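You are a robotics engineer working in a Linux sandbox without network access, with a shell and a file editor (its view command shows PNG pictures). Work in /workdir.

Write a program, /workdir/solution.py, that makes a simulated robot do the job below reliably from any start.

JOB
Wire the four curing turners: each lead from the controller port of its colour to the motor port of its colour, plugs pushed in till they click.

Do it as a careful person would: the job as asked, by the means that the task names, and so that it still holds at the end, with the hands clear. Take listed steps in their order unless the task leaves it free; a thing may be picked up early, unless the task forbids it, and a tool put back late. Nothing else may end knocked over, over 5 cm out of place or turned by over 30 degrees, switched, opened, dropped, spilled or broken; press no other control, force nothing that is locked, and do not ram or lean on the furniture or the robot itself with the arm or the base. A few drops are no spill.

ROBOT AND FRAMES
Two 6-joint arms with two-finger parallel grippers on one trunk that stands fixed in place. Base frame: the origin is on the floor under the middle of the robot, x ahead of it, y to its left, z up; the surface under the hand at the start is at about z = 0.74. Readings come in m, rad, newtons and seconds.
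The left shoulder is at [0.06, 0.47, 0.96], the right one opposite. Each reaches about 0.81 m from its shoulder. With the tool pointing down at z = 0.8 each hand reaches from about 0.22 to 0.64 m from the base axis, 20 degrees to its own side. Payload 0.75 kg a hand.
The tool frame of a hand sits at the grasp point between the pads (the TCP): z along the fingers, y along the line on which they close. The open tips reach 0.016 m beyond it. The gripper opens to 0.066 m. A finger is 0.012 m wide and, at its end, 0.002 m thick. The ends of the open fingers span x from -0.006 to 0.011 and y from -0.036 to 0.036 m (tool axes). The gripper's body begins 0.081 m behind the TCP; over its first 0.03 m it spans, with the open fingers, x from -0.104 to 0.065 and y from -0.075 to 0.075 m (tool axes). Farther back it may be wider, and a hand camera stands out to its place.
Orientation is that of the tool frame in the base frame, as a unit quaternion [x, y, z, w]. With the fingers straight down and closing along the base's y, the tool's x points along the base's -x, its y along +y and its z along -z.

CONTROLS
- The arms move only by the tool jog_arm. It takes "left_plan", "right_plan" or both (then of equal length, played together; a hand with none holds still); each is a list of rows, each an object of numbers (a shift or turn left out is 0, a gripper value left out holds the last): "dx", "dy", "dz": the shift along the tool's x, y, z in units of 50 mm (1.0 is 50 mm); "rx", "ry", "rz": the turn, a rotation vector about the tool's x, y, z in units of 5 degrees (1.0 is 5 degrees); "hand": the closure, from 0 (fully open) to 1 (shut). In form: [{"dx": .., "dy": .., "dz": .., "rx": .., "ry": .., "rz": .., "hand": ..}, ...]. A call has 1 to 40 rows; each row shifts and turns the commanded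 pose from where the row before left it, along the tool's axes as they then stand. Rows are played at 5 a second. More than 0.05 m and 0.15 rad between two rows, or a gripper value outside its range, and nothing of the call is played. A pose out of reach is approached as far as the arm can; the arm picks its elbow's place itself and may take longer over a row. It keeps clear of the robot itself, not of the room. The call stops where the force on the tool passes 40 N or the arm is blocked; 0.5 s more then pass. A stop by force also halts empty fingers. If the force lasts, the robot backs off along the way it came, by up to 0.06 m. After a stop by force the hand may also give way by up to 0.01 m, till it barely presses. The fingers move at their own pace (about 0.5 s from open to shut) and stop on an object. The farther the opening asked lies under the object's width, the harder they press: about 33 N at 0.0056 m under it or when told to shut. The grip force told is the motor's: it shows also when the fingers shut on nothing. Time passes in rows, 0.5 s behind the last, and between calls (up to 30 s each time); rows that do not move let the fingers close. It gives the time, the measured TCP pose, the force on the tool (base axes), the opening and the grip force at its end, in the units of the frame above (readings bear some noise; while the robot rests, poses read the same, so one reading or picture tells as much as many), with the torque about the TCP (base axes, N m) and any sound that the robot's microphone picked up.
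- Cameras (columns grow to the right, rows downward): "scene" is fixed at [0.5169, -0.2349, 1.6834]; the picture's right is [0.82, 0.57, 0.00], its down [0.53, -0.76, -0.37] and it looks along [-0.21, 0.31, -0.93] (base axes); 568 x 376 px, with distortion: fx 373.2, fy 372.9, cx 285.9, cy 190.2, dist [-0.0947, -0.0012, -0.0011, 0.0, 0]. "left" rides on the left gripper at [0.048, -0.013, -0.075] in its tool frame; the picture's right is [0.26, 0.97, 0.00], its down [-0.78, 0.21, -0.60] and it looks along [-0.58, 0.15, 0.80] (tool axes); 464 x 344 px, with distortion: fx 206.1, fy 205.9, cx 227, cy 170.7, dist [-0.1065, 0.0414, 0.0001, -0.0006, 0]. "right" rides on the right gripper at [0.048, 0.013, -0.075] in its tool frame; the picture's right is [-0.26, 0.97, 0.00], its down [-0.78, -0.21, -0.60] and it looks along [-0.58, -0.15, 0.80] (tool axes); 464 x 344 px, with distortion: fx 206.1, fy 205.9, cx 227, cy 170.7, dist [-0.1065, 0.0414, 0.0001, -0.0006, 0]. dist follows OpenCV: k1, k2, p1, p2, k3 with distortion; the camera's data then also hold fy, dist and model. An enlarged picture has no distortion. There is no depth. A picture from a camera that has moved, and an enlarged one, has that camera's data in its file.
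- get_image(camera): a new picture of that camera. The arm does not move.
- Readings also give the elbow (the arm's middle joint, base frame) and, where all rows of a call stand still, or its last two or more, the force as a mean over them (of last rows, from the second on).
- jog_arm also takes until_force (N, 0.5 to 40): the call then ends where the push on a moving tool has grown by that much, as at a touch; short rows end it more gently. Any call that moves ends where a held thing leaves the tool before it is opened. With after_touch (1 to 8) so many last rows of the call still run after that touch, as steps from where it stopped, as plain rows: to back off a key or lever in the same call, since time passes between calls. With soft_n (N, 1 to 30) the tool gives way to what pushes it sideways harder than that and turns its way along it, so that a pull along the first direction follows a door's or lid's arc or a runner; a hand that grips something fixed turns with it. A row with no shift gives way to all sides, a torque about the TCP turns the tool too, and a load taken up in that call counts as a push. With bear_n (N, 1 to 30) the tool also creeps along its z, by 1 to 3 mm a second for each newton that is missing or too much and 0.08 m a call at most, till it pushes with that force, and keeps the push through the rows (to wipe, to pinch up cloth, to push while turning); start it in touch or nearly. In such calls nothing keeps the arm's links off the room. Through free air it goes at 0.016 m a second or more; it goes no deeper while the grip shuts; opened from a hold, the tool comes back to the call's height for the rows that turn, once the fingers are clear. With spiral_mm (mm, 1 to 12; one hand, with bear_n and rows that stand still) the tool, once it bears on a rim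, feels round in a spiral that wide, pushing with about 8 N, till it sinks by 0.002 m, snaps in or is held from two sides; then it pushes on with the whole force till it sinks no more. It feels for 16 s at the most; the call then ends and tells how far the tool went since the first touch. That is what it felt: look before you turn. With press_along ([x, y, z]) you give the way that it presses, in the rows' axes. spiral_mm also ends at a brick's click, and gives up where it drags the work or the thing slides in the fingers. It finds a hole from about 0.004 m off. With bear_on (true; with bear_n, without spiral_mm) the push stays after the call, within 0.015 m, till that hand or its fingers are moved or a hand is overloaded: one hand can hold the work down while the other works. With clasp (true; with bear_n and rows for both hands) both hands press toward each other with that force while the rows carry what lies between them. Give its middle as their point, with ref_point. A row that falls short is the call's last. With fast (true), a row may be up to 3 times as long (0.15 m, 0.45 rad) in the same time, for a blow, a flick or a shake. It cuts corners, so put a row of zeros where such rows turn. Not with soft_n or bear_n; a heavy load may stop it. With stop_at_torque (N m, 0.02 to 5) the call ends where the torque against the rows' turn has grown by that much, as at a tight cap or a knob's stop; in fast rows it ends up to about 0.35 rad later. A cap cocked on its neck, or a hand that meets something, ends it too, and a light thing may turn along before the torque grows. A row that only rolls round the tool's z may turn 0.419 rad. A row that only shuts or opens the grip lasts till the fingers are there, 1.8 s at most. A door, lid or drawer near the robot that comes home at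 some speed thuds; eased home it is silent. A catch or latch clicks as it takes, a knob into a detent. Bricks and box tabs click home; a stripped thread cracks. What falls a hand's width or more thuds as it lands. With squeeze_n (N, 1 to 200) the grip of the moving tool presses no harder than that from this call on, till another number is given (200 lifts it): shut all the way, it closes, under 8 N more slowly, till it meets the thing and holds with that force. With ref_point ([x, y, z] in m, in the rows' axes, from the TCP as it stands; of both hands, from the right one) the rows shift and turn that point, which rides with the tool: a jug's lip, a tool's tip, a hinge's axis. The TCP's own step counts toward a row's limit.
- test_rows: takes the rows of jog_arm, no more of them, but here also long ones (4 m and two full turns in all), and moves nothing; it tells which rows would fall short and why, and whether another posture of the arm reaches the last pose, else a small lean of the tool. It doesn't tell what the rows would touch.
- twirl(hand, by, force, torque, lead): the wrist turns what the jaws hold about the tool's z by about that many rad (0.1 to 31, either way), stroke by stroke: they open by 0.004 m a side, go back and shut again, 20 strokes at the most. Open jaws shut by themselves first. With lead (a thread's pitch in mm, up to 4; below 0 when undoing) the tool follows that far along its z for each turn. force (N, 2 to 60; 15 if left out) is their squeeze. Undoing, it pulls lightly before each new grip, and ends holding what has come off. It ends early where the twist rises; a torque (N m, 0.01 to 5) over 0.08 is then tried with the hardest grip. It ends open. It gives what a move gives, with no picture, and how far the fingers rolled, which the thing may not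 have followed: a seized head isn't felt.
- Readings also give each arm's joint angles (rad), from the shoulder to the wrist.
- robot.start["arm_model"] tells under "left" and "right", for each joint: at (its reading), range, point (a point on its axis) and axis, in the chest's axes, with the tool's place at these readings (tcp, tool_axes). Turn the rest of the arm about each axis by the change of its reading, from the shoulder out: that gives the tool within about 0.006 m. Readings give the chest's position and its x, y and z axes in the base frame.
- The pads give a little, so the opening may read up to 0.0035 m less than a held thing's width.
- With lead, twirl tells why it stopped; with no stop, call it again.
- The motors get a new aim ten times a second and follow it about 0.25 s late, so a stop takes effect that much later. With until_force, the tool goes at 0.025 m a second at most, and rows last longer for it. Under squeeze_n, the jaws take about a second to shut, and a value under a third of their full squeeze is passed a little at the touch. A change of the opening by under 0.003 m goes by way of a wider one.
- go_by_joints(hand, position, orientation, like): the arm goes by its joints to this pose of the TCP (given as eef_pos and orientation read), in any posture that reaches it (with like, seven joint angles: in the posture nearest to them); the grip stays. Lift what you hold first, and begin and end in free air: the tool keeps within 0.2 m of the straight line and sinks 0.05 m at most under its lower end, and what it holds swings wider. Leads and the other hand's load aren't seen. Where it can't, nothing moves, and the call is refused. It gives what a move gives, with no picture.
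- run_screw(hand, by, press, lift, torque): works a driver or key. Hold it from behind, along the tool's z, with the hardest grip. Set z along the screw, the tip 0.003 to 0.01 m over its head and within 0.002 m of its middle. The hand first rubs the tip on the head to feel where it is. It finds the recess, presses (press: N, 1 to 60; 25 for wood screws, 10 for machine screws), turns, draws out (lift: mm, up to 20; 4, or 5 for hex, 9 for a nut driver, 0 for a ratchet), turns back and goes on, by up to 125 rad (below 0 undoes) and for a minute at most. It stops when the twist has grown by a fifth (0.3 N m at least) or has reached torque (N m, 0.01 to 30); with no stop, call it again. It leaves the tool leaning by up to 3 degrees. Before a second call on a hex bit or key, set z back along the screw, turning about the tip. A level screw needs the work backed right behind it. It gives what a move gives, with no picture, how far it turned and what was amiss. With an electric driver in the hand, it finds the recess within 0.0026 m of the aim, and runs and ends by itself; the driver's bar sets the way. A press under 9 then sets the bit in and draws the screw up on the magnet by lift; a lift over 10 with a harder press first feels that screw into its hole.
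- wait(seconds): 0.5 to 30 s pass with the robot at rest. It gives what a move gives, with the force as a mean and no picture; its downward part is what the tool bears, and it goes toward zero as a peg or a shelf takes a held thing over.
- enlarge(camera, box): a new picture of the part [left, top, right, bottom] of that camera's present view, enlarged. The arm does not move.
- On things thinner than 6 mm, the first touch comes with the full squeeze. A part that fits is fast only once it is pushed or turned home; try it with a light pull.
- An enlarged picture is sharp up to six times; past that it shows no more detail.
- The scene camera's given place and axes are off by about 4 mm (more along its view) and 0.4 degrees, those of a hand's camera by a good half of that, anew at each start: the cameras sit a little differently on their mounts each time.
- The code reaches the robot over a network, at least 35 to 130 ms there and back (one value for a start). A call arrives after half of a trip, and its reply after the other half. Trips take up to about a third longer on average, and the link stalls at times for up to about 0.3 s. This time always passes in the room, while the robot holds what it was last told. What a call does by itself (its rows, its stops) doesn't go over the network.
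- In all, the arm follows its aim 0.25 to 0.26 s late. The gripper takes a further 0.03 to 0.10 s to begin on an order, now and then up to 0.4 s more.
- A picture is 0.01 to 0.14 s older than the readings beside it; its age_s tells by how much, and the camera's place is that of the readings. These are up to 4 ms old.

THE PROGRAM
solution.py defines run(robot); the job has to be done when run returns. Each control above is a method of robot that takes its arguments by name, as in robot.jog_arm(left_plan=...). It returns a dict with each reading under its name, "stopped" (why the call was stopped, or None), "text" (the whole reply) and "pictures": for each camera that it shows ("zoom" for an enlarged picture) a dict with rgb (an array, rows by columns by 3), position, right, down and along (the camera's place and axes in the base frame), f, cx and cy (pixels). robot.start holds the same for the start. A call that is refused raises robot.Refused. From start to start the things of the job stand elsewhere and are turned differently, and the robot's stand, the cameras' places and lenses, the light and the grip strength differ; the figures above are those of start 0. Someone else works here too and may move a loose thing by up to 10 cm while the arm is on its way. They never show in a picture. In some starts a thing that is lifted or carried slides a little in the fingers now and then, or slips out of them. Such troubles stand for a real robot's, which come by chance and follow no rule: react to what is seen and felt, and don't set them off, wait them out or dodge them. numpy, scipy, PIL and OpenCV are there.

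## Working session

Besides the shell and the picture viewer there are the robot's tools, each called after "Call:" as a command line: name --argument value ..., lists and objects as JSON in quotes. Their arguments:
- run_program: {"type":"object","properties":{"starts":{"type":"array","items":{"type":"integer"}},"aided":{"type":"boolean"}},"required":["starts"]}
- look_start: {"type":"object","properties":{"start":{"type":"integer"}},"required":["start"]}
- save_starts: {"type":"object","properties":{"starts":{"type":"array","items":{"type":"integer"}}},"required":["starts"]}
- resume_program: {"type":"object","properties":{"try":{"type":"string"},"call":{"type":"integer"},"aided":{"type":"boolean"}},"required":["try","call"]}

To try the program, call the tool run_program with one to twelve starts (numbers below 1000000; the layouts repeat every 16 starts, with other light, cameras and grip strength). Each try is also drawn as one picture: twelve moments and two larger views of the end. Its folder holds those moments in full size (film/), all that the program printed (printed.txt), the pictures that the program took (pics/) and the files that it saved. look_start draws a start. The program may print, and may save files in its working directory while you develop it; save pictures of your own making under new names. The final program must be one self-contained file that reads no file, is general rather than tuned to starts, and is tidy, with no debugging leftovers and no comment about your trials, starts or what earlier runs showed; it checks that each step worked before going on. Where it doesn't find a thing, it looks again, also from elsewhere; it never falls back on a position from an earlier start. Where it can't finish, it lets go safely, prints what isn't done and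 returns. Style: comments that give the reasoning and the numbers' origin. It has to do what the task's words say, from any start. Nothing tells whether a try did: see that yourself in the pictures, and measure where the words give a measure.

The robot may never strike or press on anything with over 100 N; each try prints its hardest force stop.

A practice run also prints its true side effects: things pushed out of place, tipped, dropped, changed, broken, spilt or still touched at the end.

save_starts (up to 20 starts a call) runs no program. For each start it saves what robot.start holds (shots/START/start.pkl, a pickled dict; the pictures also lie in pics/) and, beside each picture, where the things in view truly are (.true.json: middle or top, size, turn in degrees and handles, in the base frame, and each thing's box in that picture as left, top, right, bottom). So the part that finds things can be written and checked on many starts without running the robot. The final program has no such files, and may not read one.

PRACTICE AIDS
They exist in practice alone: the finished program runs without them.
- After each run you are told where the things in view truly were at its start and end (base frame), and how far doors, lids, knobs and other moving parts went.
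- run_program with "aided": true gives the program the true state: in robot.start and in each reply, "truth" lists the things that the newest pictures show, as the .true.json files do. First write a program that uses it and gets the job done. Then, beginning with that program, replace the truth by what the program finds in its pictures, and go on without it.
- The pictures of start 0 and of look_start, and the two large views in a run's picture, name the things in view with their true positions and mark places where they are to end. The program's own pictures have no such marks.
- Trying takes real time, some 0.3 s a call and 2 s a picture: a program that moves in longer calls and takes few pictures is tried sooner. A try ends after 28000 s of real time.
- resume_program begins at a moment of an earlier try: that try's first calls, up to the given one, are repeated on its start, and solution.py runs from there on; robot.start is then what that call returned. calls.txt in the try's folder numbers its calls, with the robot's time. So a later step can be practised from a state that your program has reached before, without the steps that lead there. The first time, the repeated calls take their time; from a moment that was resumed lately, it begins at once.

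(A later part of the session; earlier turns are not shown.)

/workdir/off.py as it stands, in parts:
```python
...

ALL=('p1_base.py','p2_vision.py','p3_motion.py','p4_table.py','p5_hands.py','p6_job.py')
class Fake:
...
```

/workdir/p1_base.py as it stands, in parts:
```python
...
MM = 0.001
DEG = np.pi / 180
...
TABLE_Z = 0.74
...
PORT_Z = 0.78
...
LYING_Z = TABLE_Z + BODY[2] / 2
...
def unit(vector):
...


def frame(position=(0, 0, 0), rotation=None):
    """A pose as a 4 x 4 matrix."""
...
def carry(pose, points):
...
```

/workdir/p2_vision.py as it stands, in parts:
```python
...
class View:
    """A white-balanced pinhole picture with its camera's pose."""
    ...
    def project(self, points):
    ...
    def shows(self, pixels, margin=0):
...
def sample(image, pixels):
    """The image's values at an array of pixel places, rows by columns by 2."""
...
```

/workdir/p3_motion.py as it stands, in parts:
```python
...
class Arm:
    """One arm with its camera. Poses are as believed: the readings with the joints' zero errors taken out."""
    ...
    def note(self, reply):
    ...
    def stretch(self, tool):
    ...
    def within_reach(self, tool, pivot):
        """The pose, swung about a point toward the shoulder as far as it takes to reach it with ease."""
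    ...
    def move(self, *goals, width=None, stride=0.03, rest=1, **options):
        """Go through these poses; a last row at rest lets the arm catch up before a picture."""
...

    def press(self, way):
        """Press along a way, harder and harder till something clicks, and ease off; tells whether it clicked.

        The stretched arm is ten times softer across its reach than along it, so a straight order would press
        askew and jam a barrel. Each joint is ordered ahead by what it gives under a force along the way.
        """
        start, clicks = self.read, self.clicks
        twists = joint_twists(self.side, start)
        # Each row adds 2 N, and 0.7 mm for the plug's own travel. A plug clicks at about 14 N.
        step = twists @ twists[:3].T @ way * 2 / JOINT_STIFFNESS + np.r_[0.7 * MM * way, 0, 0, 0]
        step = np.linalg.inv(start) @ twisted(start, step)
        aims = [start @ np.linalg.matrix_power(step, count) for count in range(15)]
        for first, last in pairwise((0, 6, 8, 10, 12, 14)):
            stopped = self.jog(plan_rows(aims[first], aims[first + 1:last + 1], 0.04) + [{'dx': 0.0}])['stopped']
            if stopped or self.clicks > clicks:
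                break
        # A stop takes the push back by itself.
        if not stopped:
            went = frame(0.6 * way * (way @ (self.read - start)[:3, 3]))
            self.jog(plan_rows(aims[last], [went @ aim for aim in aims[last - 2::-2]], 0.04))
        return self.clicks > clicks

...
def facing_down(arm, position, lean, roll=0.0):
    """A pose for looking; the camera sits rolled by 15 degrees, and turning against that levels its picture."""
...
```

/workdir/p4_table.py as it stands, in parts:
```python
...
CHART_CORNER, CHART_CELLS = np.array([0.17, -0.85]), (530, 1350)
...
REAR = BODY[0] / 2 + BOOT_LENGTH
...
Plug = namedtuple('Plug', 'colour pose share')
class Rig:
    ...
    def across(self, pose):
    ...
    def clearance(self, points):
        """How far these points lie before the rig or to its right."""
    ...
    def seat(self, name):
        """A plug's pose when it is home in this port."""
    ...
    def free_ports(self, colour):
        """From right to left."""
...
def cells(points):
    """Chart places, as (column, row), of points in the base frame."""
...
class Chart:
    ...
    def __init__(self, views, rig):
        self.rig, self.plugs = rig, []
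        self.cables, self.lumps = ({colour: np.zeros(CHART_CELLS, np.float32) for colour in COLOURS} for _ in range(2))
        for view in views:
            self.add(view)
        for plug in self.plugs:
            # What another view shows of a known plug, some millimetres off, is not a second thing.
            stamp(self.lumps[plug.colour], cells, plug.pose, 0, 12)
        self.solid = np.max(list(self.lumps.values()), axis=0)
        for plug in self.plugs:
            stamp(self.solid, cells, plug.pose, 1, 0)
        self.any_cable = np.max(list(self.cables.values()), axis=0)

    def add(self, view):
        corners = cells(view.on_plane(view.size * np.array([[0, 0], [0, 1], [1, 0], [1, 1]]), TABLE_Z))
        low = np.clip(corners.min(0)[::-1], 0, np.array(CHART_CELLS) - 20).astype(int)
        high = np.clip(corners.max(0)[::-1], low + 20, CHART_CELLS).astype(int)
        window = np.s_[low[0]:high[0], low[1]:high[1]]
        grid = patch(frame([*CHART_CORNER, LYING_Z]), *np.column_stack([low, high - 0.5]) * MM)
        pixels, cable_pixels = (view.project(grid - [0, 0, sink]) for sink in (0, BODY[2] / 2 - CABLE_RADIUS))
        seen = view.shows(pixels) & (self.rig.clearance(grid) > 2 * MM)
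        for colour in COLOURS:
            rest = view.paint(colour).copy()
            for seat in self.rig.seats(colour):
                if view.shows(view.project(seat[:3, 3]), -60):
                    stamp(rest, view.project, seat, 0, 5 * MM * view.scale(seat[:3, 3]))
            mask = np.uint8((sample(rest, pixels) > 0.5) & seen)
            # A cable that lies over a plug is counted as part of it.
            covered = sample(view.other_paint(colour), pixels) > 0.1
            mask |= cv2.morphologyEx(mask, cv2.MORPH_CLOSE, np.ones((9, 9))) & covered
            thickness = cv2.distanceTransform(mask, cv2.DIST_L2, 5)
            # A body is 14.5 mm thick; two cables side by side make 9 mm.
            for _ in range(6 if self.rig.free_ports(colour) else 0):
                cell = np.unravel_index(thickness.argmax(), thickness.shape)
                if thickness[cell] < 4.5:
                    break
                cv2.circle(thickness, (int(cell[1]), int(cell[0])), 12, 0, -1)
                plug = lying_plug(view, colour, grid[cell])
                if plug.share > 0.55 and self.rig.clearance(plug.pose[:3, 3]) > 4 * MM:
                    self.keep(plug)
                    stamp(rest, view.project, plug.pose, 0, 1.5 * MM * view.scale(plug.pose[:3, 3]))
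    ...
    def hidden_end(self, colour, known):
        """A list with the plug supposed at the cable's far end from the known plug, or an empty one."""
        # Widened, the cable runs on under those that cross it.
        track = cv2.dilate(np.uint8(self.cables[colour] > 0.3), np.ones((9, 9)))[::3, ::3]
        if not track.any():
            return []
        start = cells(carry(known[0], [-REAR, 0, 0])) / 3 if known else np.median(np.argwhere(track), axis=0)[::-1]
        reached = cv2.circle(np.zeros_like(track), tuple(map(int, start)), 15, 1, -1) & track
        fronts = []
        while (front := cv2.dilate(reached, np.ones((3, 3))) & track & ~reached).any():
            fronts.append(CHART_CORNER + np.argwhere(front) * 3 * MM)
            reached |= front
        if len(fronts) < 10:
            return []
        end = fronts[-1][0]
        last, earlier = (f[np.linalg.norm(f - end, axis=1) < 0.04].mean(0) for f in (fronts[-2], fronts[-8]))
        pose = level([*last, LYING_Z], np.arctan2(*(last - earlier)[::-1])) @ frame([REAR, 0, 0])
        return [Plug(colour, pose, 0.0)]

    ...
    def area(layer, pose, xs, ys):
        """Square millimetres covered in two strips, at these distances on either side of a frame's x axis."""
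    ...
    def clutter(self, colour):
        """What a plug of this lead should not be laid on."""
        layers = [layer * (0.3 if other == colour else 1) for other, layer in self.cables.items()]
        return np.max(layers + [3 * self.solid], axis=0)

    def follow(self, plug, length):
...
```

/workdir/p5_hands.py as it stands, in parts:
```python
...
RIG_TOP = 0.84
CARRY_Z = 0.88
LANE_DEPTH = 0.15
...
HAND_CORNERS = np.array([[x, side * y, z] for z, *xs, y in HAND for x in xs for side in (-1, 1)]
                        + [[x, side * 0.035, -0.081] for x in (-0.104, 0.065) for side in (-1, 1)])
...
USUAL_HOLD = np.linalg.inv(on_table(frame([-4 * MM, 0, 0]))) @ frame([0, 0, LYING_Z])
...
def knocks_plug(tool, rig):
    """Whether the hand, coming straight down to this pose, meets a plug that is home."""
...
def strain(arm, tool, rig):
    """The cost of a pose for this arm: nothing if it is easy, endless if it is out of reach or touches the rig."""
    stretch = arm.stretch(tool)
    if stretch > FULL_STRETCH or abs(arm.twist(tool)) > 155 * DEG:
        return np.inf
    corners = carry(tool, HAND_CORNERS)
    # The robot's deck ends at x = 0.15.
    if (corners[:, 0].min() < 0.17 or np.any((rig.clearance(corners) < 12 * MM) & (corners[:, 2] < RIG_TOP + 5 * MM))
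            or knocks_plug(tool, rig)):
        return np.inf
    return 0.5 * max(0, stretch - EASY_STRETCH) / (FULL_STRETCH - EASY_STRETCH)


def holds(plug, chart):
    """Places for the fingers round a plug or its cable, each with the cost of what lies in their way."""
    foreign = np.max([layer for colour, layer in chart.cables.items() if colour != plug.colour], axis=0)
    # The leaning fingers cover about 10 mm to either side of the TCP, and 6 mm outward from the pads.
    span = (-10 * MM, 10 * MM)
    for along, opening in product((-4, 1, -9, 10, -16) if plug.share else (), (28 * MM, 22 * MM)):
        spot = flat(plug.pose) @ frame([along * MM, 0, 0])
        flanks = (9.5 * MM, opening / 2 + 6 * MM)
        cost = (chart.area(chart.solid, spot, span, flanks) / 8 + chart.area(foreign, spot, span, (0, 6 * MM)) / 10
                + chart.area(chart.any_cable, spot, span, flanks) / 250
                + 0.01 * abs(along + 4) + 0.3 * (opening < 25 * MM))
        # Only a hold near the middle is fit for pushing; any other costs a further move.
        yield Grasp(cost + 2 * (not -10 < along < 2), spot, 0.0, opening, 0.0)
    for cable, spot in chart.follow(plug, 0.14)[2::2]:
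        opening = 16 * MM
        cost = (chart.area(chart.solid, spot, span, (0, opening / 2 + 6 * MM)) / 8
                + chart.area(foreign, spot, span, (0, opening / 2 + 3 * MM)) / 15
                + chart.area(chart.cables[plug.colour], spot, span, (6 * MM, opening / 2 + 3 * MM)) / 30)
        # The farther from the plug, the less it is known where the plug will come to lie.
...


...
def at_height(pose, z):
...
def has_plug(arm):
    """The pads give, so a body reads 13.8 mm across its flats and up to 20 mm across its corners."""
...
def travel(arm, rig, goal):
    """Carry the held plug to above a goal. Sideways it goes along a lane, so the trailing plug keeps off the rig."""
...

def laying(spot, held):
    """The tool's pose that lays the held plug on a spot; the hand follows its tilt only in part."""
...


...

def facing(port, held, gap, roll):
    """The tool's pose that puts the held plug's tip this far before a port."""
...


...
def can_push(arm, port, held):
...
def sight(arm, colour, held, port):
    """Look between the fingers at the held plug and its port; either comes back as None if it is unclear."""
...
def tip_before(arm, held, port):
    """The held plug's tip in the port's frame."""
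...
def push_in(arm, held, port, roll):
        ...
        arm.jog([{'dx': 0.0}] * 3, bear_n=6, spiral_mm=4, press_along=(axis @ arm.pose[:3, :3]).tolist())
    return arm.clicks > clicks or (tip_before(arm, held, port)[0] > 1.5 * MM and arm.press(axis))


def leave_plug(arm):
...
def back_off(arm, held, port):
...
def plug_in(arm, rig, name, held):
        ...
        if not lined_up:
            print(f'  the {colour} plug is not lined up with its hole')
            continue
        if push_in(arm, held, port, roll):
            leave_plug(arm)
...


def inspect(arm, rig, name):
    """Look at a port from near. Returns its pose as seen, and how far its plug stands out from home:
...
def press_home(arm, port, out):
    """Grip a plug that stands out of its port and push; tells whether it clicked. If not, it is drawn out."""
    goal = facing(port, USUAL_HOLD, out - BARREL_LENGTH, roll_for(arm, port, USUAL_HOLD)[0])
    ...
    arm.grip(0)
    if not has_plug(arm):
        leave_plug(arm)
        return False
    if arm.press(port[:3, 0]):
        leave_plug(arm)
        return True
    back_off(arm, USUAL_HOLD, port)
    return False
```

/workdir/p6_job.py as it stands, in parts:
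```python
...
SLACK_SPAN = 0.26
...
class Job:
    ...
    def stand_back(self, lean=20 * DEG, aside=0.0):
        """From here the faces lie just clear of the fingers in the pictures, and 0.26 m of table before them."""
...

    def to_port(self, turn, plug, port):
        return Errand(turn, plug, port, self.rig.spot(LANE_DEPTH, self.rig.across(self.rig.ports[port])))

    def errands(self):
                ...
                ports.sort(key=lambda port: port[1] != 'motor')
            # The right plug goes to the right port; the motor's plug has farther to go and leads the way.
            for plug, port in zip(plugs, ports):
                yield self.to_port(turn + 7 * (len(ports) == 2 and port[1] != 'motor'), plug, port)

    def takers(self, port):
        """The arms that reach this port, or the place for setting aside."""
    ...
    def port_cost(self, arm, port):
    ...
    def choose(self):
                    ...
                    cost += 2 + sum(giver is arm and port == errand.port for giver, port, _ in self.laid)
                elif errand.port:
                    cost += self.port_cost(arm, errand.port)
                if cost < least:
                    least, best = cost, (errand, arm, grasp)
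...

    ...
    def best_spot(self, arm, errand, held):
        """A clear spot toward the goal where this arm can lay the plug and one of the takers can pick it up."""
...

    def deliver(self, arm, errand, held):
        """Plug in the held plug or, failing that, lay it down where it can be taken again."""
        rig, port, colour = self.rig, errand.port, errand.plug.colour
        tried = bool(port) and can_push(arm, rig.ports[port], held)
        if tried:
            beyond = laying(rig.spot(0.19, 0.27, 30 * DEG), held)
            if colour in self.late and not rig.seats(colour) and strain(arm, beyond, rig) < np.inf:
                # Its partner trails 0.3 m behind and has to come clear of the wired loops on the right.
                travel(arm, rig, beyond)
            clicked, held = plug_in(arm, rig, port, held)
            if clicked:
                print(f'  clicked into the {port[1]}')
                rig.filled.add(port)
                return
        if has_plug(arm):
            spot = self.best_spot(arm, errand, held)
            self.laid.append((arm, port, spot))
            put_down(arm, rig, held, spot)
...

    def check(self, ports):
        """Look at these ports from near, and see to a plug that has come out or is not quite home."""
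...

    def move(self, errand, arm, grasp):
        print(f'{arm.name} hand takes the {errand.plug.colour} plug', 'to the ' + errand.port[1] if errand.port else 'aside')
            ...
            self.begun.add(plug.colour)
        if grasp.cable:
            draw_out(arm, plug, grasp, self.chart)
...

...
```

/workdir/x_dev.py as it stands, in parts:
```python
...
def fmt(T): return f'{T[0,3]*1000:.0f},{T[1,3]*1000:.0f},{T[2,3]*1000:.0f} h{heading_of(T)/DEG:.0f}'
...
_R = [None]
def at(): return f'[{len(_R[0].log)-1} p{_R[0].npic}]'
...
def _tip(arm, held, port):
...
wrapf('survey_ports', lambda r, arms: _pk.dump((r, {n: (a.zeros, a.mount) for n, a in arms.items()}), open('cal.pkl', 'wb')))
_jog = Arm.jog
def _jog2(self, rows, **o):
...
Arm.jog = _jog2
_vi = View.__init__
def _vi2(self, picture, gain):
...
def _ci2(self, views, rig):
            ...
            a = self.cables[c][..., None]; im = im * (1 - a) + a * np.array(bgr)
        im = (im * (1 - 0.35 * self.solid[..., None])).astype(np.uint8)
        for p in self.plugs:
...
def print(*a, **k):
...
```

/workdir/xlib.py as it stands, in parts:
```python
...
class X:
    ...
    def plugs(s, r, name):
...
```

View /workdir/v/a.png

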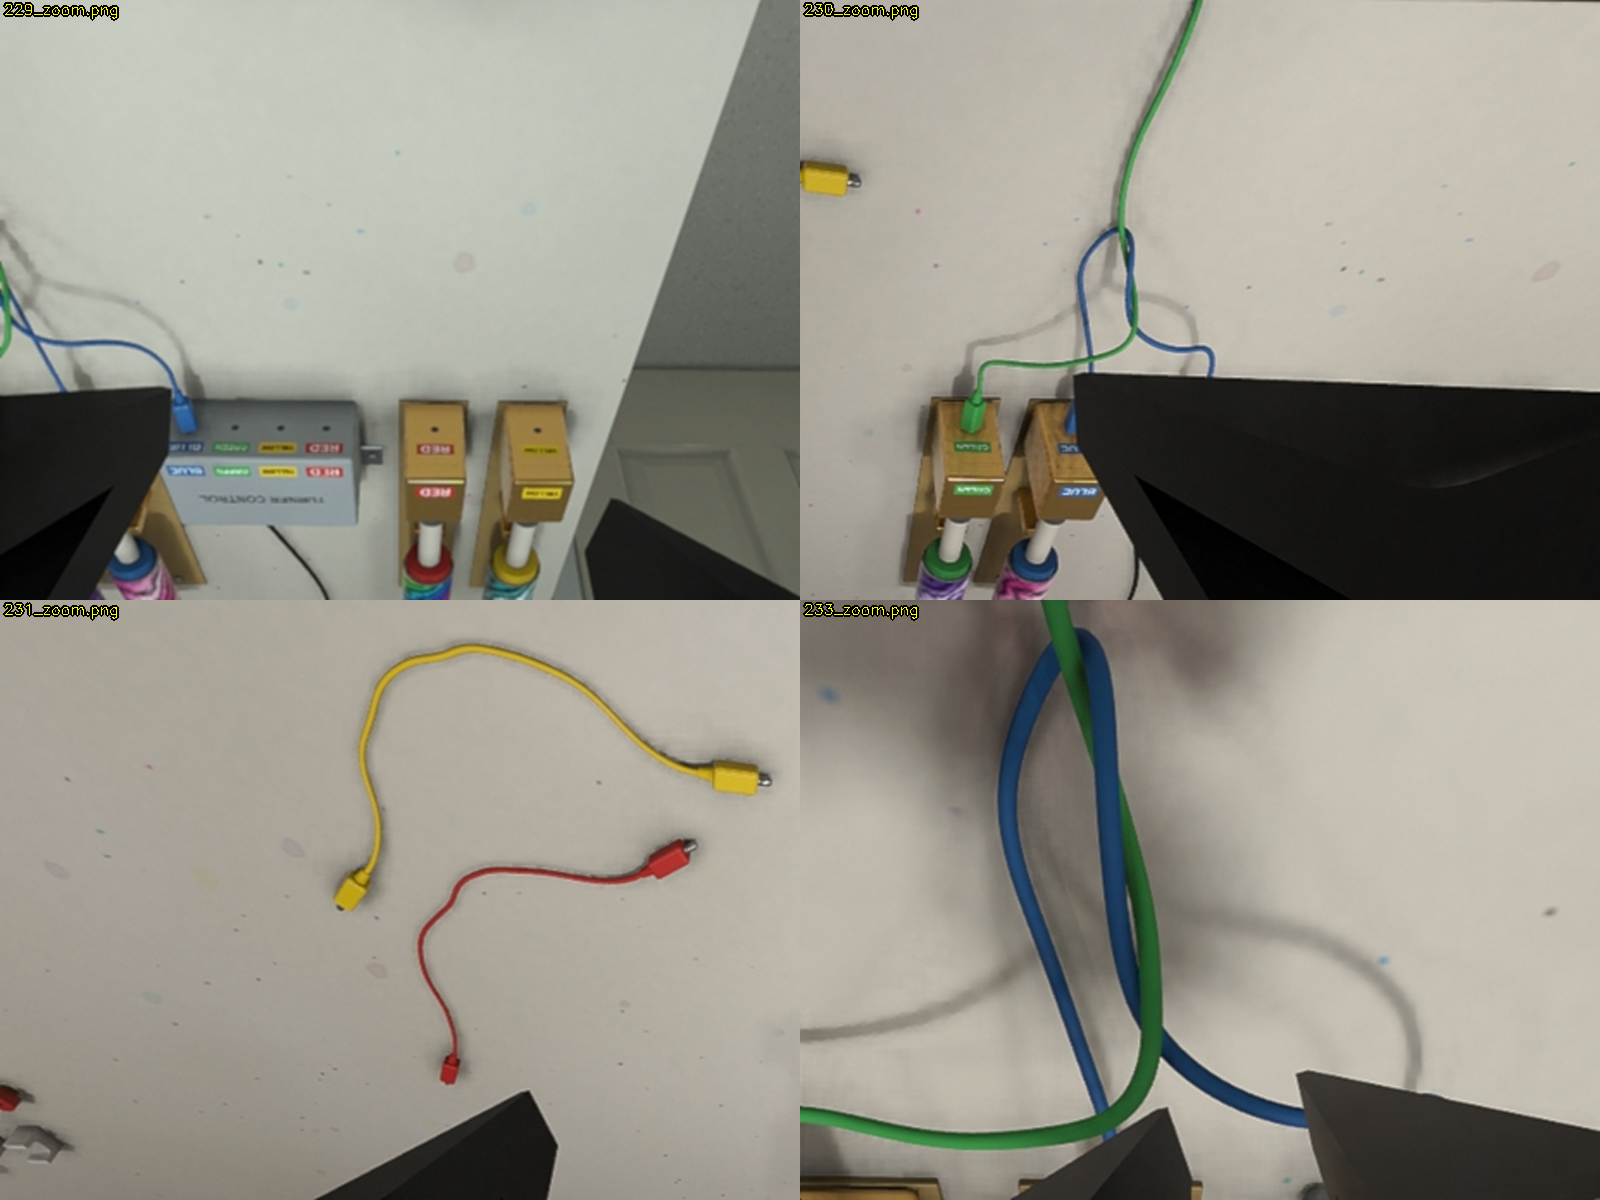

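```bash
cd /workdir; python3 - <<'E'
import re
def sub(f,a,b):
    s=open(f).read(); assert s.count(a)==1,(f,a,s.count(a)); open(f,'w').write(s.replace(a,b))
# ---- p3
sub('p3_motion.py','''    def press(self, way):
        """Press along a way, harder and harder till something clicks, and ease off; tells whether it clicked.
''','''    def press(self, way, force):
        """Press along a way, harder and harder up to a force, and ease off; tells whether it ended with a click.
''')
sub('p3_motion.py','''        # Each row adds 2 N, and 0.7 mm for the plug's own travel. A plug clicks at about 14 N.
''','''        # Each row adds 2 N, and 0.7 mm for the plug's own travel.
''')
sub('p3_motion.py','''for count in range(15)]
        for first, last in pairwise((0, 6, 8, 10, 12, 14)):''','''for count in range(force // 2 + 1)]
        for first, last in pairwise((0, *range(6, len(aims), 2))):''')
# ---- p4
sub('p4_table.py','''        self.rig, self.plugs = rig, []
''','''        self.rig, self.plugs, self.overhead = rig, [], np.zeros(CHART_CELLS, np.float32)
''')
sub('p4_table.py','''            mask = np.uint8((sample(rest, pixels) > 0.5) & seen)
''','''            mask = np.uint8((sample(rest, pixels) > 0.5) & seen)
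            if not self.rig.free_ports(colour):
                # For 0.16 m from the faces a wired cable hangs in the air, anywhere along its line of sight.
                self.overhead[window] = np.max([self.overhead[window]] + [
                    sample(rest, view.project(grid + [0, 0, z - LYING_Z])) * seen * (clearance < 0.16)
                    for z in np.linspace(TABLE_Z + 0.01, PORT_Z, 6)], axis=0)
''')
sub('p4_table.py','''        seen = view.shows(pixels) & (self.rig.clearance(grid) > 2 * MM)
''','''        clearance = self.rig.clearance(grid)
        seen = view.shows(pixels) & (clearance > 2 * MM)
''')
sub('p4_table.py','''        # Widened, the cable runs on under those that cross it.
        track = cv2.dilate(np.uint8(self.cables[colour] > 0.3), np.ones((9, 9)))[::3, ::3]
        if not track.any():
            return []
        start = cells(carry(known[0], [-REAR, 0, 0])) / 3 if known else np.median(np.argwhere(track), axis=0)[::-1]
        reached = cv2.circle(np.zeros_like(track), tuple(map(int, start)), 15, 1, -1) & track
        fronts = []
        while (front := cv2.dilate(reached, np.ones((3, 3))) & track & ~reached).any():
            fronts.append(CHART_CORNER + np.argwhere(front) * 3 * MM)
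            reached |= front
''','''        own = cv2.dilate(np.uint8(self.cables[colour] > 0.3), np.ones((9, 9)))[::3, ::3]
        if not own.any():
            return []
        # It may run on behind another cable for some centimetres.
        track = own | cv2.dilate(own, np.ones((13, 13))) & (self.any_cable[::3, ::3] > 0.3)
        start = cells(carry(known[0], [-REAR, 0, 0])) / 3 if known else np.median(np.argwhere(own), axis=0)[::-1]
        reached = cv2.circle(np.zeros_like(own), tuple(map(int, start)), 15, 1, -1) & own
        fronts = []
        while (front := cv2.dilate(reached, np.ones((3, 3))) & track & ~reached).any():
            reached |= front
            if (front & own).any():
                fronts.append(CHART_CORNER + np.argwhere(front & own) * 3 * MM)
''')
sub('p4_table.py','''        return np.max(layers + [3 * self.solid], axis=0)
''','''        return np.max(layers + [3 * self.solid, self.overhead], axis=0)

    def crossing(self, colour):
        """Where this lead's cable meets a wired one, or None."""
        places = np.argwhere((self.cables[colour] > 0.5) & (self.overhead > 0.5))
        return CHART_CORNER + places.mean(0) * MM if len(places) > 10 else None
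''')
# ---- p5
sub('p5_hands.py','''    corners = carry(tool, HAND_CORNERS)
    # The robot's deck ends at x = 0.15.
    if (corners[:, 0].min() < 0.17 or np.any((rig.clearance(corners) < 12 * MM) & (corners[:, 2] < RIG_TOP + 5 * MM))
            or knocks_plug(tool, rig)):
        return np.inf
''','''    corners = carry(tool, HAND_CORNERS)
    low = corners[corners[:, 2] < RIG_TOP + 5 * MM]
    # The robot's deck is about as high as the rig and ends at x = 0.15.
    if np.any((low[:, 0] < 0.17) | (rig.clearance(low) < 12 * MM)) or knocks_plug(tool, rig):
        return np.inf
''')
sub('p5_hands.py','''    span = (-10 * MM, 10 * MM)
''','''    span = (-10 * MM, 10 * MM)

    def trapping(spot):
        """A wired cable that hangs between the fingers would be carried off with the plug."""
        return chart.area(chart.overhead, spot, (-20 * MM, 15 * MM), (0, 12 * MM)) / 40

''')
sub('p5_hands.py','''                + chart.area(chart.any_cable, spot, span, flanks) / 250
''','''                + chart.area(chart.any_cable, spot, span, flanks) / 250 + trapping(spot)
''')
sub('p5_hands.py','''        cost = (chart.area(chart.solid, spot, span, (0, opening / 2 + 6 * MM)) / 8
''','''        cost = (chart.area(chart.solid, spot, span, (0, opening / 2 + 6 * MM)) / 8 + trapping(spot)
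''')
sub('p5_hands.py','''def laying(spot, held):''','''def lift_clear(arm, crossing, landing, goal):
    """Lift the held lead out of a crossing till it hangs free, and come down so that its other plug lands on a spot."""
    def aloft(point, z):
        pose = frame([*point[:2], z], goal[:3, :3])
        return arm.within_reach(pose, pose[:3, 3])

    # The stiff cable holds the other plug 0.05 m behind the hand and 0.36 m below it.
    over = landing[:3, 3] - 0.05 * unit(goal[:3, 0] * [1, 1, 0])
    touch = TABLE_Z + 0.36
    arm.move(aloft(crossing, touch + 0.11), aloft(over, touch + 0.08), aloft(over, touch),
             aloft((over + goal[:3, 3]) / 2, touch - 0.08), at_height(goal, CARRY_Z), stride=0.02, rest=0)


def laying(spot, held):''')
sub('p5_hands.py','''(tip_before(arm, held, port)[0] > 1.5 * MM and arm.press(axis))''','''(tip_before(arm, held, port)[0] > 1.5 * MM and arm.press(axis, 2 * CLICK_FORCE))''')
sub('p5_hands.py','''def facing(port, held, gap, roll):''','''# A plug meets its catch 5 mm from home and passes it at 14 N; one that is caught stands out by 3 mm at the most.
CLICK_FORCE = 14
CAUGHT = 3.5 * MM


def facing(port, held, gap, roll):''')
sub('p5_hands.py','''            print(f'  the {colour} plug is not lined up with its hole')
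            continue
''','''            print(f'  the {colour} plug is not lined up with its hole')
            break
''')
sub('p5_hands.py','''    """Grip a plug that stands out of its port and push; tells whether it clicked. If not, it is drawn out."""''',
'''    """Grip a plug that stands out of its port and push; tells whether it is caught. If not, it is drawn out."""''')
sub('p5_hands.py','''    if not has_plug(arm):
        leave_plug(arm)
        return False
    if arm.press(port[:3, 0]):
        leave_plug(arm)
        return True
    back_off(arm, USUAL_HOLD, port)
    return False''','''    caught = out < CAUGHT
    if has_plug(arm):
        caught |= arm.press(port[:3, 0], CLICK_FORCE if caught else 2 * CLICK_FORCE)
    if has_plug(arm) and not caught:
        back_off(arm, USUAL_HOLD, port)
    else:
        leave_plug(arm)
    return caught''')
# ---- p6
sub('p6_job.py','''    def to_port(self, turn, plug, port):''','''    def snag(self, colour):
        """Where a lead that has lain there from the start may be hooked into a wired one, or None."""
        return None if colour in self.begun or colour in self.late else self.chart.crossing(colour)

    def to_port(self, turn, plug, port):''')
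sub('p6_job.py','''            # The right plug goes to the right port; the motor's plug has farther to go and leads the way.
''','''            # The right plug goes to the right port; the motor's plug has farther to go and leads the way.
            # A hooked lead comes free only by its left plug, the one away from the wired loops.
            if self.snag(colour) is not None:
                plugs.reverse()
''')
sub('p6_job.py','''        tried = bool(port) and can_push(arm, rig.ports[port], held)
        if tried:
            beyond = laying(rig.spot(0.19, 0.27, 30 * DEG), held)
''','''        tried = bool(port) and can_push(arm, rig.ports[port], held)
        spot = errand.goal if tried else self.best_spot(arm, errand, held)
        if (crossing := self.snag(colour)) is not None:
            self.unhook(arm, crossing, spot, held)
        if port:
            self.begun.add(colour)
        if tried:
            beyond = at_height(laying(rig.spot(0.19, 0.27, 30 * DEG), held), CARRY_Z)
''')
sub('p6_job.py','''                rig.filled.add(port)
                return
        if has_plug(arm):
            spot = self.best_spot(arm, errand, held)
''','''                rig.filled.add(port)
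                return
            spot = self.best_spot(arm, errand, held)
        if has_plug(arm):
''')
sub('p6_job.py','''    def deliver(self, arm, errand, held):''','''    def unhook(self, arm, crossing, spot, held):
        """Bring the held plug over a spot by way of the air; its partner comes to lie left of the wired loops."""
        print('  lifting its lead clear')
        other = next(other for other in self.arms.values() if other is not arm)
        other.move(facing_down(other, [0.2, 0.45 * other.side, 1.15], 20 * DEG), stride=0.04, rest=0)
        landing = self.rig.spot(LANE_DEPTH, max(0.03, self.rig.across(spot) + SLACK_SPAN))
        lift_clear(arm, crossing, landing, laying(spot, held))

    def deliver(self, arm, errand, held):''')
s=open('p6_job.py').read()
a=s.index("    def check(self, ports):"); b=s.index("    def move(self, errand")
s=s[:a]+'''    def see_to(self, arm, port):
        """Look at a port from near, and press its plug on while it stands out; one that won't go is put in anew."""
        rig, (colour, kind) = self.rig, port
        for last in (False, False, True):
            seen, out = inspect(arm, rig, port)
            # Where the picture doesn't tell, the click counts.
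            if out is None:
                return
            (rig.filled.add if out < CAUGHT else rig.filled.discard)(port)
            # The picture tells the depth to about 1 mm.
            if out < 1.5 * MM or out == np.inf or last:
                return
            print(f'the {colour} plug stands out of the {kind} by {out / MM:.1f} mm')
            if press_home(arm, seen, out):
                rig.filled.add(port)
            elif has_plug(arm):
                self.deliver(arm, self.to_port(0, Plug(colour, rig.seat(port), 1.0), port), USUAL_HOLD)

    def check(self, ports):
        """See to each of these ports with the arm that reaches it best."""
        for arm in self.arms.values():
            own = [port for port in ports if arm is min(self.arms.values(), key=lambda a: self.port_cost(a, port))]
            if own:
                self.stand_back()
            for port in sorted(own, key=lambda port: self.rig.across(self.rig.ports[port])):
                self.see_to(arm, port)
        self.pops = sum(arm.pops for arm in self.arms.values())

'''+s[b:]
s=s.replace('''        if errand.port:
            self.begun.add(plug.colour)
        if grasp.cable:''','''        if grasp.cable:''')
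open('p6_job.py','w').write(s)
# ---- dev
s=open('x_dev.py').read()
a=s.index("_jog = Arm.jog"); b=s.index("_vi = View.__init__")
s=s[:a]+'''_pi = push_in
def push_in(arm, held, port, roll):
    note('   ', at(), 'before push', _tip(arm, held, port), 'stretch', round(arm.stretch(arm.pose), 3), arm.force)
    n = len(_R[0].log); r = _pi(arm, held, port, roll)
    note('   ', at(), 'after push', _tip(arm, held, port), arm.force, arm.width, 'calls', ''.join('s' if 'bear_n' in e[1] else ('!' if 'snap' in e[2]['text'] else '.') for e in _R[0].log[n:]), r)
    return r
_lc = lift_clear
def lift_clear(arm, crossing, landing, goal):
    _lc(arm, crossing, landing, goal); note('   ', at(), 'flew', crossing, 'landing', fmt(landing), 'goal', fmt(goal))
'''+s[b:]
s=s.replace("im = (im * (1 - 0.35 * self.solid[..., None])).astype(np.uint8)","im = (im * (1 - 0.35 * self.solid[..., None]) * (1 - 0.15 * self.overhead[..., None])).astype(np.uint8)")
open('x_dev.py','w').write(s)
E
./build.sh x_dev.py; python3 tc.py 015_start4 151 200; python3 tc.py 015_start15 285 313; python3 tc.py 015_start1 139 189 347; python3 tc.py 015_start2 $(ls runs/015_start2/chart* | sed 's/.*chart0*//;s/.png//' | sed -n '6,9p;14,16p')
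```

```text
151 3.8s g -105,74,-1 h75 0.96; g -161,123,-1 h72 0.97; r -130,-423,-1 h119 0.95; r 99,-670,-0 h-28 1.00; y -188,-372,0 h83 1.00; y -100,-672,-0 h-49 1.00
   20 green -161,123,-1 h72 ('green', 'motor') [('l', (0.0, 0.0)), ('r', (4.48, 0.076))] holds [0.0, 0.1, 0.1, 2.1, 2.1, 3.6, 3.8, 4.0, 4.2, 4.4, 4.6, 4.8]
   27 green -105,74,-1 h75 ('green', 'controller') [('l', (0.0, 0.0)), ('r', (4.53, 0.052000000000000005))] holds [0.0, 0.1, 0.1, 2.1, 2.1, 3.6, 3.8, 4.0, 4.2, 4.9, 16.8, 31.4]
   63 yellow -188,-372,0 h83 ('yellow', 'motor') [('l', None), ('r', (0.0, 0.0))] holds [0.0, 0.1, 0.1, 2.1, 2.1, 3.6, 3.8, 4.0, 4.2, 4.4, 4.6, 4.8]
200 2.5s r -130,-423,-1 h119 0.95; r 99,-670,-0 h-29 1.00; y -188,-372,0 h83 0.99; y -100,-672,-0 h-49 0.99
   8 green -308,-166,0 h-175 ('green', 'controller') [('l', (4.58, 0.012)), ('r', (3.64, 0.012))] holds [3.6, 3.8, 4.0, 4.2, 4.4, 4.6, 6.2, 12.0, 16.5]
   50 yellow -188,-372,0 h83 ('yellow', 'motor') [('l', None), ('r', (0.0, 0.0))] holds [0.0, 0.1, 0.1, 2.1, 2.1, 3.6, 3.8, 4.0, 4.2, 4.4, 4.6, 4.8]
   57 yellow -100,-672,-0 h-49 ('yellow', 'controller') [('l', None), ('r', (0.0, 0.0))] holds [0.0, 0.1, 0.1, 2.1, 2.1, 3.6, 3.8, 4.0, 4.2, 4.4, 4.6, 4.8]
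   hidden end green ['-308,-166,0 h-175']
285 3.6s y -131,-357,-0 h69 0.95; g -170,112,-1 h75 0.97; g -92,55,-1 h63 0.99; r -116,-405,-1 h117 0.97; r 109,-665,-0 h-34 1.00; y -92,-666,-0 h-51 0.96
   20 green -170,112,-1 h75 ('green', 'motor') [('l', (0.0, 0.0)), ('r', (3.14, 0.0))] holds [0.0, 0.1, 0.1, 2.1, 2.1, 3.6, 3.8, 4.0, 4.2, 4.4, 4.6, 4.8]
   27 green -92,55,-1 h63 ('green', 'controller') [('l', (0.21, 0.0)), ('r', (0.51, 0.0))] holds [0.0, 0.1, 0.1, 2.1, 2.1, 3.6, 5.8, 17.0, 18.6, 6.2, 4.6, 5.0]
   63 yellow -131,-357,-0 h69 ('yellow', 'motor') [('l', None), ('r', (0.0, 0.0))] holds [0.0, 0.1, 0.1, 2.1, 2.1, 3.6, 3.8, 4.0, 4.2, 4.4, 4.6, 4.8]
313 2.8s y -131,-357,-0 h69 0.97; g -229,27,-2 h96 1.00; r -115,-405,-1 h116 1.00; r 109,-665,-0 h-34 1.00; y -91,-666,-0 h-51 0.99
   8 green -229,27,-2 h96 ('green', 'controller') [('l', (0.77, 0.0)), ('r', (0.0, 0.0))] holds [0.0, 0.1, 0.1, 2.1, 2.1, 3.9, 4.1, 4.0, 4.2, 4.4, 4.6, 4.8]
   63 yellow -131,-357,-0 h69 ('yellow', 'motor') [('l', None), ('r', (0.0, 0.0))] holds [0.0, 0.1, 0.1, 2.1, 2.1, 3.6, 3.8, 4.0, 4.2, 4.4, 4.6, 4.8]
   70 yellow -91,-666,-0 h-51 ('yellow', 'controller') [('l', None), ('r', (0.0, 0.0))] holds [0.0, 0.1, 0.1, 2.1, 2.1, 3.6, 3.8, 4.0, 4.2, 4.4, 4.6, 4.8]
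   hidden end green ['-221,29,0 h90']
139 3.2s g -93,274,-0 h35 1.00; y -148,-365,1 h76 0.80; g -53,221,0 h34 1.00; r -107,-400,0 h112 0.97; r 100,-665,-0 h-35 1.00; y -97,-669,-0 h-49 1.00
   20 green -53,221,0 h34 ('green', 'motor') [('l', (0.0, 0.0)), ('r', None)] holds [0.0, 0.1, 0.1, 2.1, 2.1, 3.6, 3.8, 4.0, 4.2, 4.4, 4.6, 4.8]
   27 green -93,274,-0 h35 ('green', 'controller') [('l', (0.0, 0.0)), ('r', None)] holds [0.0, 0.1, 0.1, 2.1, 2.1, 3.6, 3.8, 4.0, 4.2, 4.4, 4.6, 4.8]
   60 red -107,-400,0 h112 ('red', 'motor') [('l', None), ('r', (0.0, 0.0))] holds [0.0, 0.1, 0.1, 2.1, 2.1, 3.6, 3.8, 4.0, 4.2, 4.4, 4.6, 4.8]
189 2.8s g -184,-35,0 h84 1.00; r -107,-400,0 h112 1.00; r 99,-664,-0 h-35 1.00; y -148,-365,1 h76 1.00; y -98,-669,-0 h-49 0.99
   8 green -184,-35,0 h84 ('green', 'controller') [('l', (2.5, 0.0)), ('r', (0.0, 0.0))] holds [0.0, 0.1, 0.1, 2.1, 2.1, 3.6, 3.8, 4.0, 4.2, 4.4, 4.6, 4.8]
   50 yellow -148,-365,1 h76 ('yellow', 'motor') [('l', None), ('r', (0.0, 0.0))] holds [0.0, 0.1, 0.1, 2.1, 2.1, 3.6, 3.8, 4.0, 4.2, 4.4, 4.6, 4.8]
   57 yellow -98,-669,-0 h-49 ('yellow', 'controller') [('l', None), ('r', (0.0, 0.0))] holds [0.0, 0.1, 0.1, 2.1, 2.1, 3.6, 3.8, 4.0, 4.2, 4.4, 4.6, 4.8]
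   hidden end green ['-179,-35,0 h76']
347 3.7s r -129,-116,-1 h-80 0.85
   48 red -129,-116,-1 h-80 ('red', 'controller') [('l', (4.51, 0.084)), ('r', (5.01, 0.084))] holds [15.8, 14.0, 17.8, 14.4, 21.4, 23.3, 24.8, 28.6, 13.0, 5.0, 4.6, 4.8]
   hidden end red ['-130,-114,0 h-85']
159 4.6s g -69,271,-1 h8 1.00; g -61,206,-0 h7 1.00; r -118,-399,-1 h115 1.00; r 97,-663,-1 h-34 1.00; y -185,-356,-1 h91 1.00; y -99,-664,-1 h-48 0.99
   20 green -61,206,-0 h7 ('green', 'motor') [('l', (0.0, 0.0)), ('r', None)] holds [0.0, 0.1, 0.1, 2.1, 2.1, 3.8, 3.8, 4.0, 4.2, 4.4, 4.6, 4.8]
   27 green -69,271,-1 h8 ('green', 'controller') [('l', (0.0, 0.0)), ('r', None)] holds [0.0, 0.1, 0.1, 2.2, 2.1, 3.6, 3.8, 4.0, 4.2, 4.4, 4.6, 4.8]
   60 red -118,-399,-1 h115 ('red', 'motor') [('l', None), ('r', (0.0, 0.0))] holds [0.0, 0.1, 0.1, 2.1, 2.1, 3.6, 3.8, 4.0, 4.2, 4.4, 4.6, 4.8]
180 3.2s g -137,121,-2 h61 0.97; g -176,-187,-2 h-71 0.95; r -118,-399,-1 h115 1.00; r 98,-663,-1 h-35 1.00; y -184,-356,-1 h91 1.00; y -99,-664,-1 h-48 0.99
   20 green -176,-187,-2 h-71 ('green', 'motor') [('l', (0.0, 0.0)), ('r', (0.0, 0.0))] holds [0.0, 0.1, 0.1, 2.1, 2.1, 3.6, 3.8, 4.0, 4.2, 4.4, 4.6, 4.8]
   27 green -137,121,-2 h61 ('green', 'controller') [('l', (0.0, 0.0)), ('r', (4.89, 0.028))] holds [0.0, 0.1, 0.1, 2.1, 2.1, 3.7, 3.8, 4.0, 4.2, 4.4, 4.6, 4.8]
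   63 yellow -184,-356,-1 h91 ('yellow', 'motor') [('l', None), ('r', (0.0, 0.0))] holds [0.0, 0.1, 0.1, 2.1, 2.1, 3.6, 3.8, 4.0, 4.2, 4.4, 4.6, 4.8]
208 2.4s g -157,-27,-2 h78 1.00; y -184,-356,-1 h91 1.00; r -118,-399,-1 h116 1.00; r 98,-663,-0 h-34 1.00; y -98,-665,-1 h-48 0.99
   8 green -157,-27,-2 h78 ('green', 'controller') [('l', (1.85, 0.0)), ('r', (1.85, 0.0))] holds [2.6, 1.9, 3.6, 2.3, 7.0, 14.2, 11.2, 6.0, 4.2, 4.4, 4.6, 4.8]
   60 red -118,-399,-1 h116 ('red', 'motor') [('l', None), ('r', (0.01, 0.0))] holds [0.0, 0.1, 0.1, 2.2, 2.1, 3.6, 3.8, 4.0, 4.2, 4.4, 4.6, 4.8]
   63 yellow -184,-356,-1 h91 ('yellow', 'motor') [('l', None), ('r', (0.0, 0.0))] holds [0.0, 0.1, 0.1, 2.1, 2.1, 3.6, 3.8, 4.0, 4.2, 4.4, 4.6, 4.8]
   hidden end green ['-158,-28,0 h76']
228 2.4s g -107,-1,-1 h61 0.99; r -118,-399,-1 h115 1.00; r 98,-663,-1 h-35 1.00; y -184,-356,-1 h91 1.00; y -98,-665,-1 h-48 0.99
   8 green -107,-1,-1 h61 ('green', 'controller') [('l', (0.0, 0.0)), ('r', (0.0, 0.0))] holds [0.0, 0.1, 0.1, 2.1, 2.1, 12.1, 23.4, 27.1, 19.7, 12.1, 11.0, 10.1]
   60 red -118,-399,-1 h115 ('red', 'motor') [('l', None), ('r', (0.0, 0.0))] holds [0.0, 0.1, 0.1, 2.1, 2.1, 3.6, 3.8, 4.0, 4.2, 4.4, 4.6, 4.8]
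   63 yellow -184,-356,-1 h91 ('yellow', 'motor') [('l', None), ('r', (0.0, 0.0))] holds [0.0, 0.1, 0.1, 2.1, 2.1, 3.6, 3.8, 4.0, 4.2, 4.4, 4.6, 4.8]
   hidden end green ['-108,-3,0 h64']
354 3.2s r -161,22,-1 h49 0.99; r -107,-247,-1 h-48 0.97
   60 red -161,22,-1 h49 ('red', 'motor') [('l', (0.0, 0.0)), ('r', (0.0, 0.0))] holds [0.0, 0.1, 0.1, 2.1, 2.1, 3.7, 3.8, 4.0, 4.2, 4.4, 4.6, 4.8]
   67 red -107,-247,-1 h-48 ('red', 'controller') [('l', (4.87, 0.052000000000000005)), ('r', (0.06, 0.0))] holds [0.1, 0.1, 0.2, 2.1, 2.5, 5.4, 5.0, 4.2, 4.2, 4.4, 4.6, 4.8]
381 3.0s r -164,-63,-1 h-74 0.96
   48 red -164,-63,-1 h-74 ('red', 'controller') [('l', (2.87, 0.0)), ('r', (3.92, 0.0))] holds [3.9, 5.1, 2.9, 9.5, 3.7, 3.7, 3.8, 4.0, 4.2, 4.4, 4.6, 4.8]
   hidden end red ['-161,-60,0 h-67']Traceback (most recent call last):
  File "/workdir/tc.py", line 15, in <module>
    for call in map(int,sys.argv[2:]):
                ~~~^^^^^^^^^^^^^^^^^^
ValueError: invalid literal for int() with base 10: 's.pkl'
```

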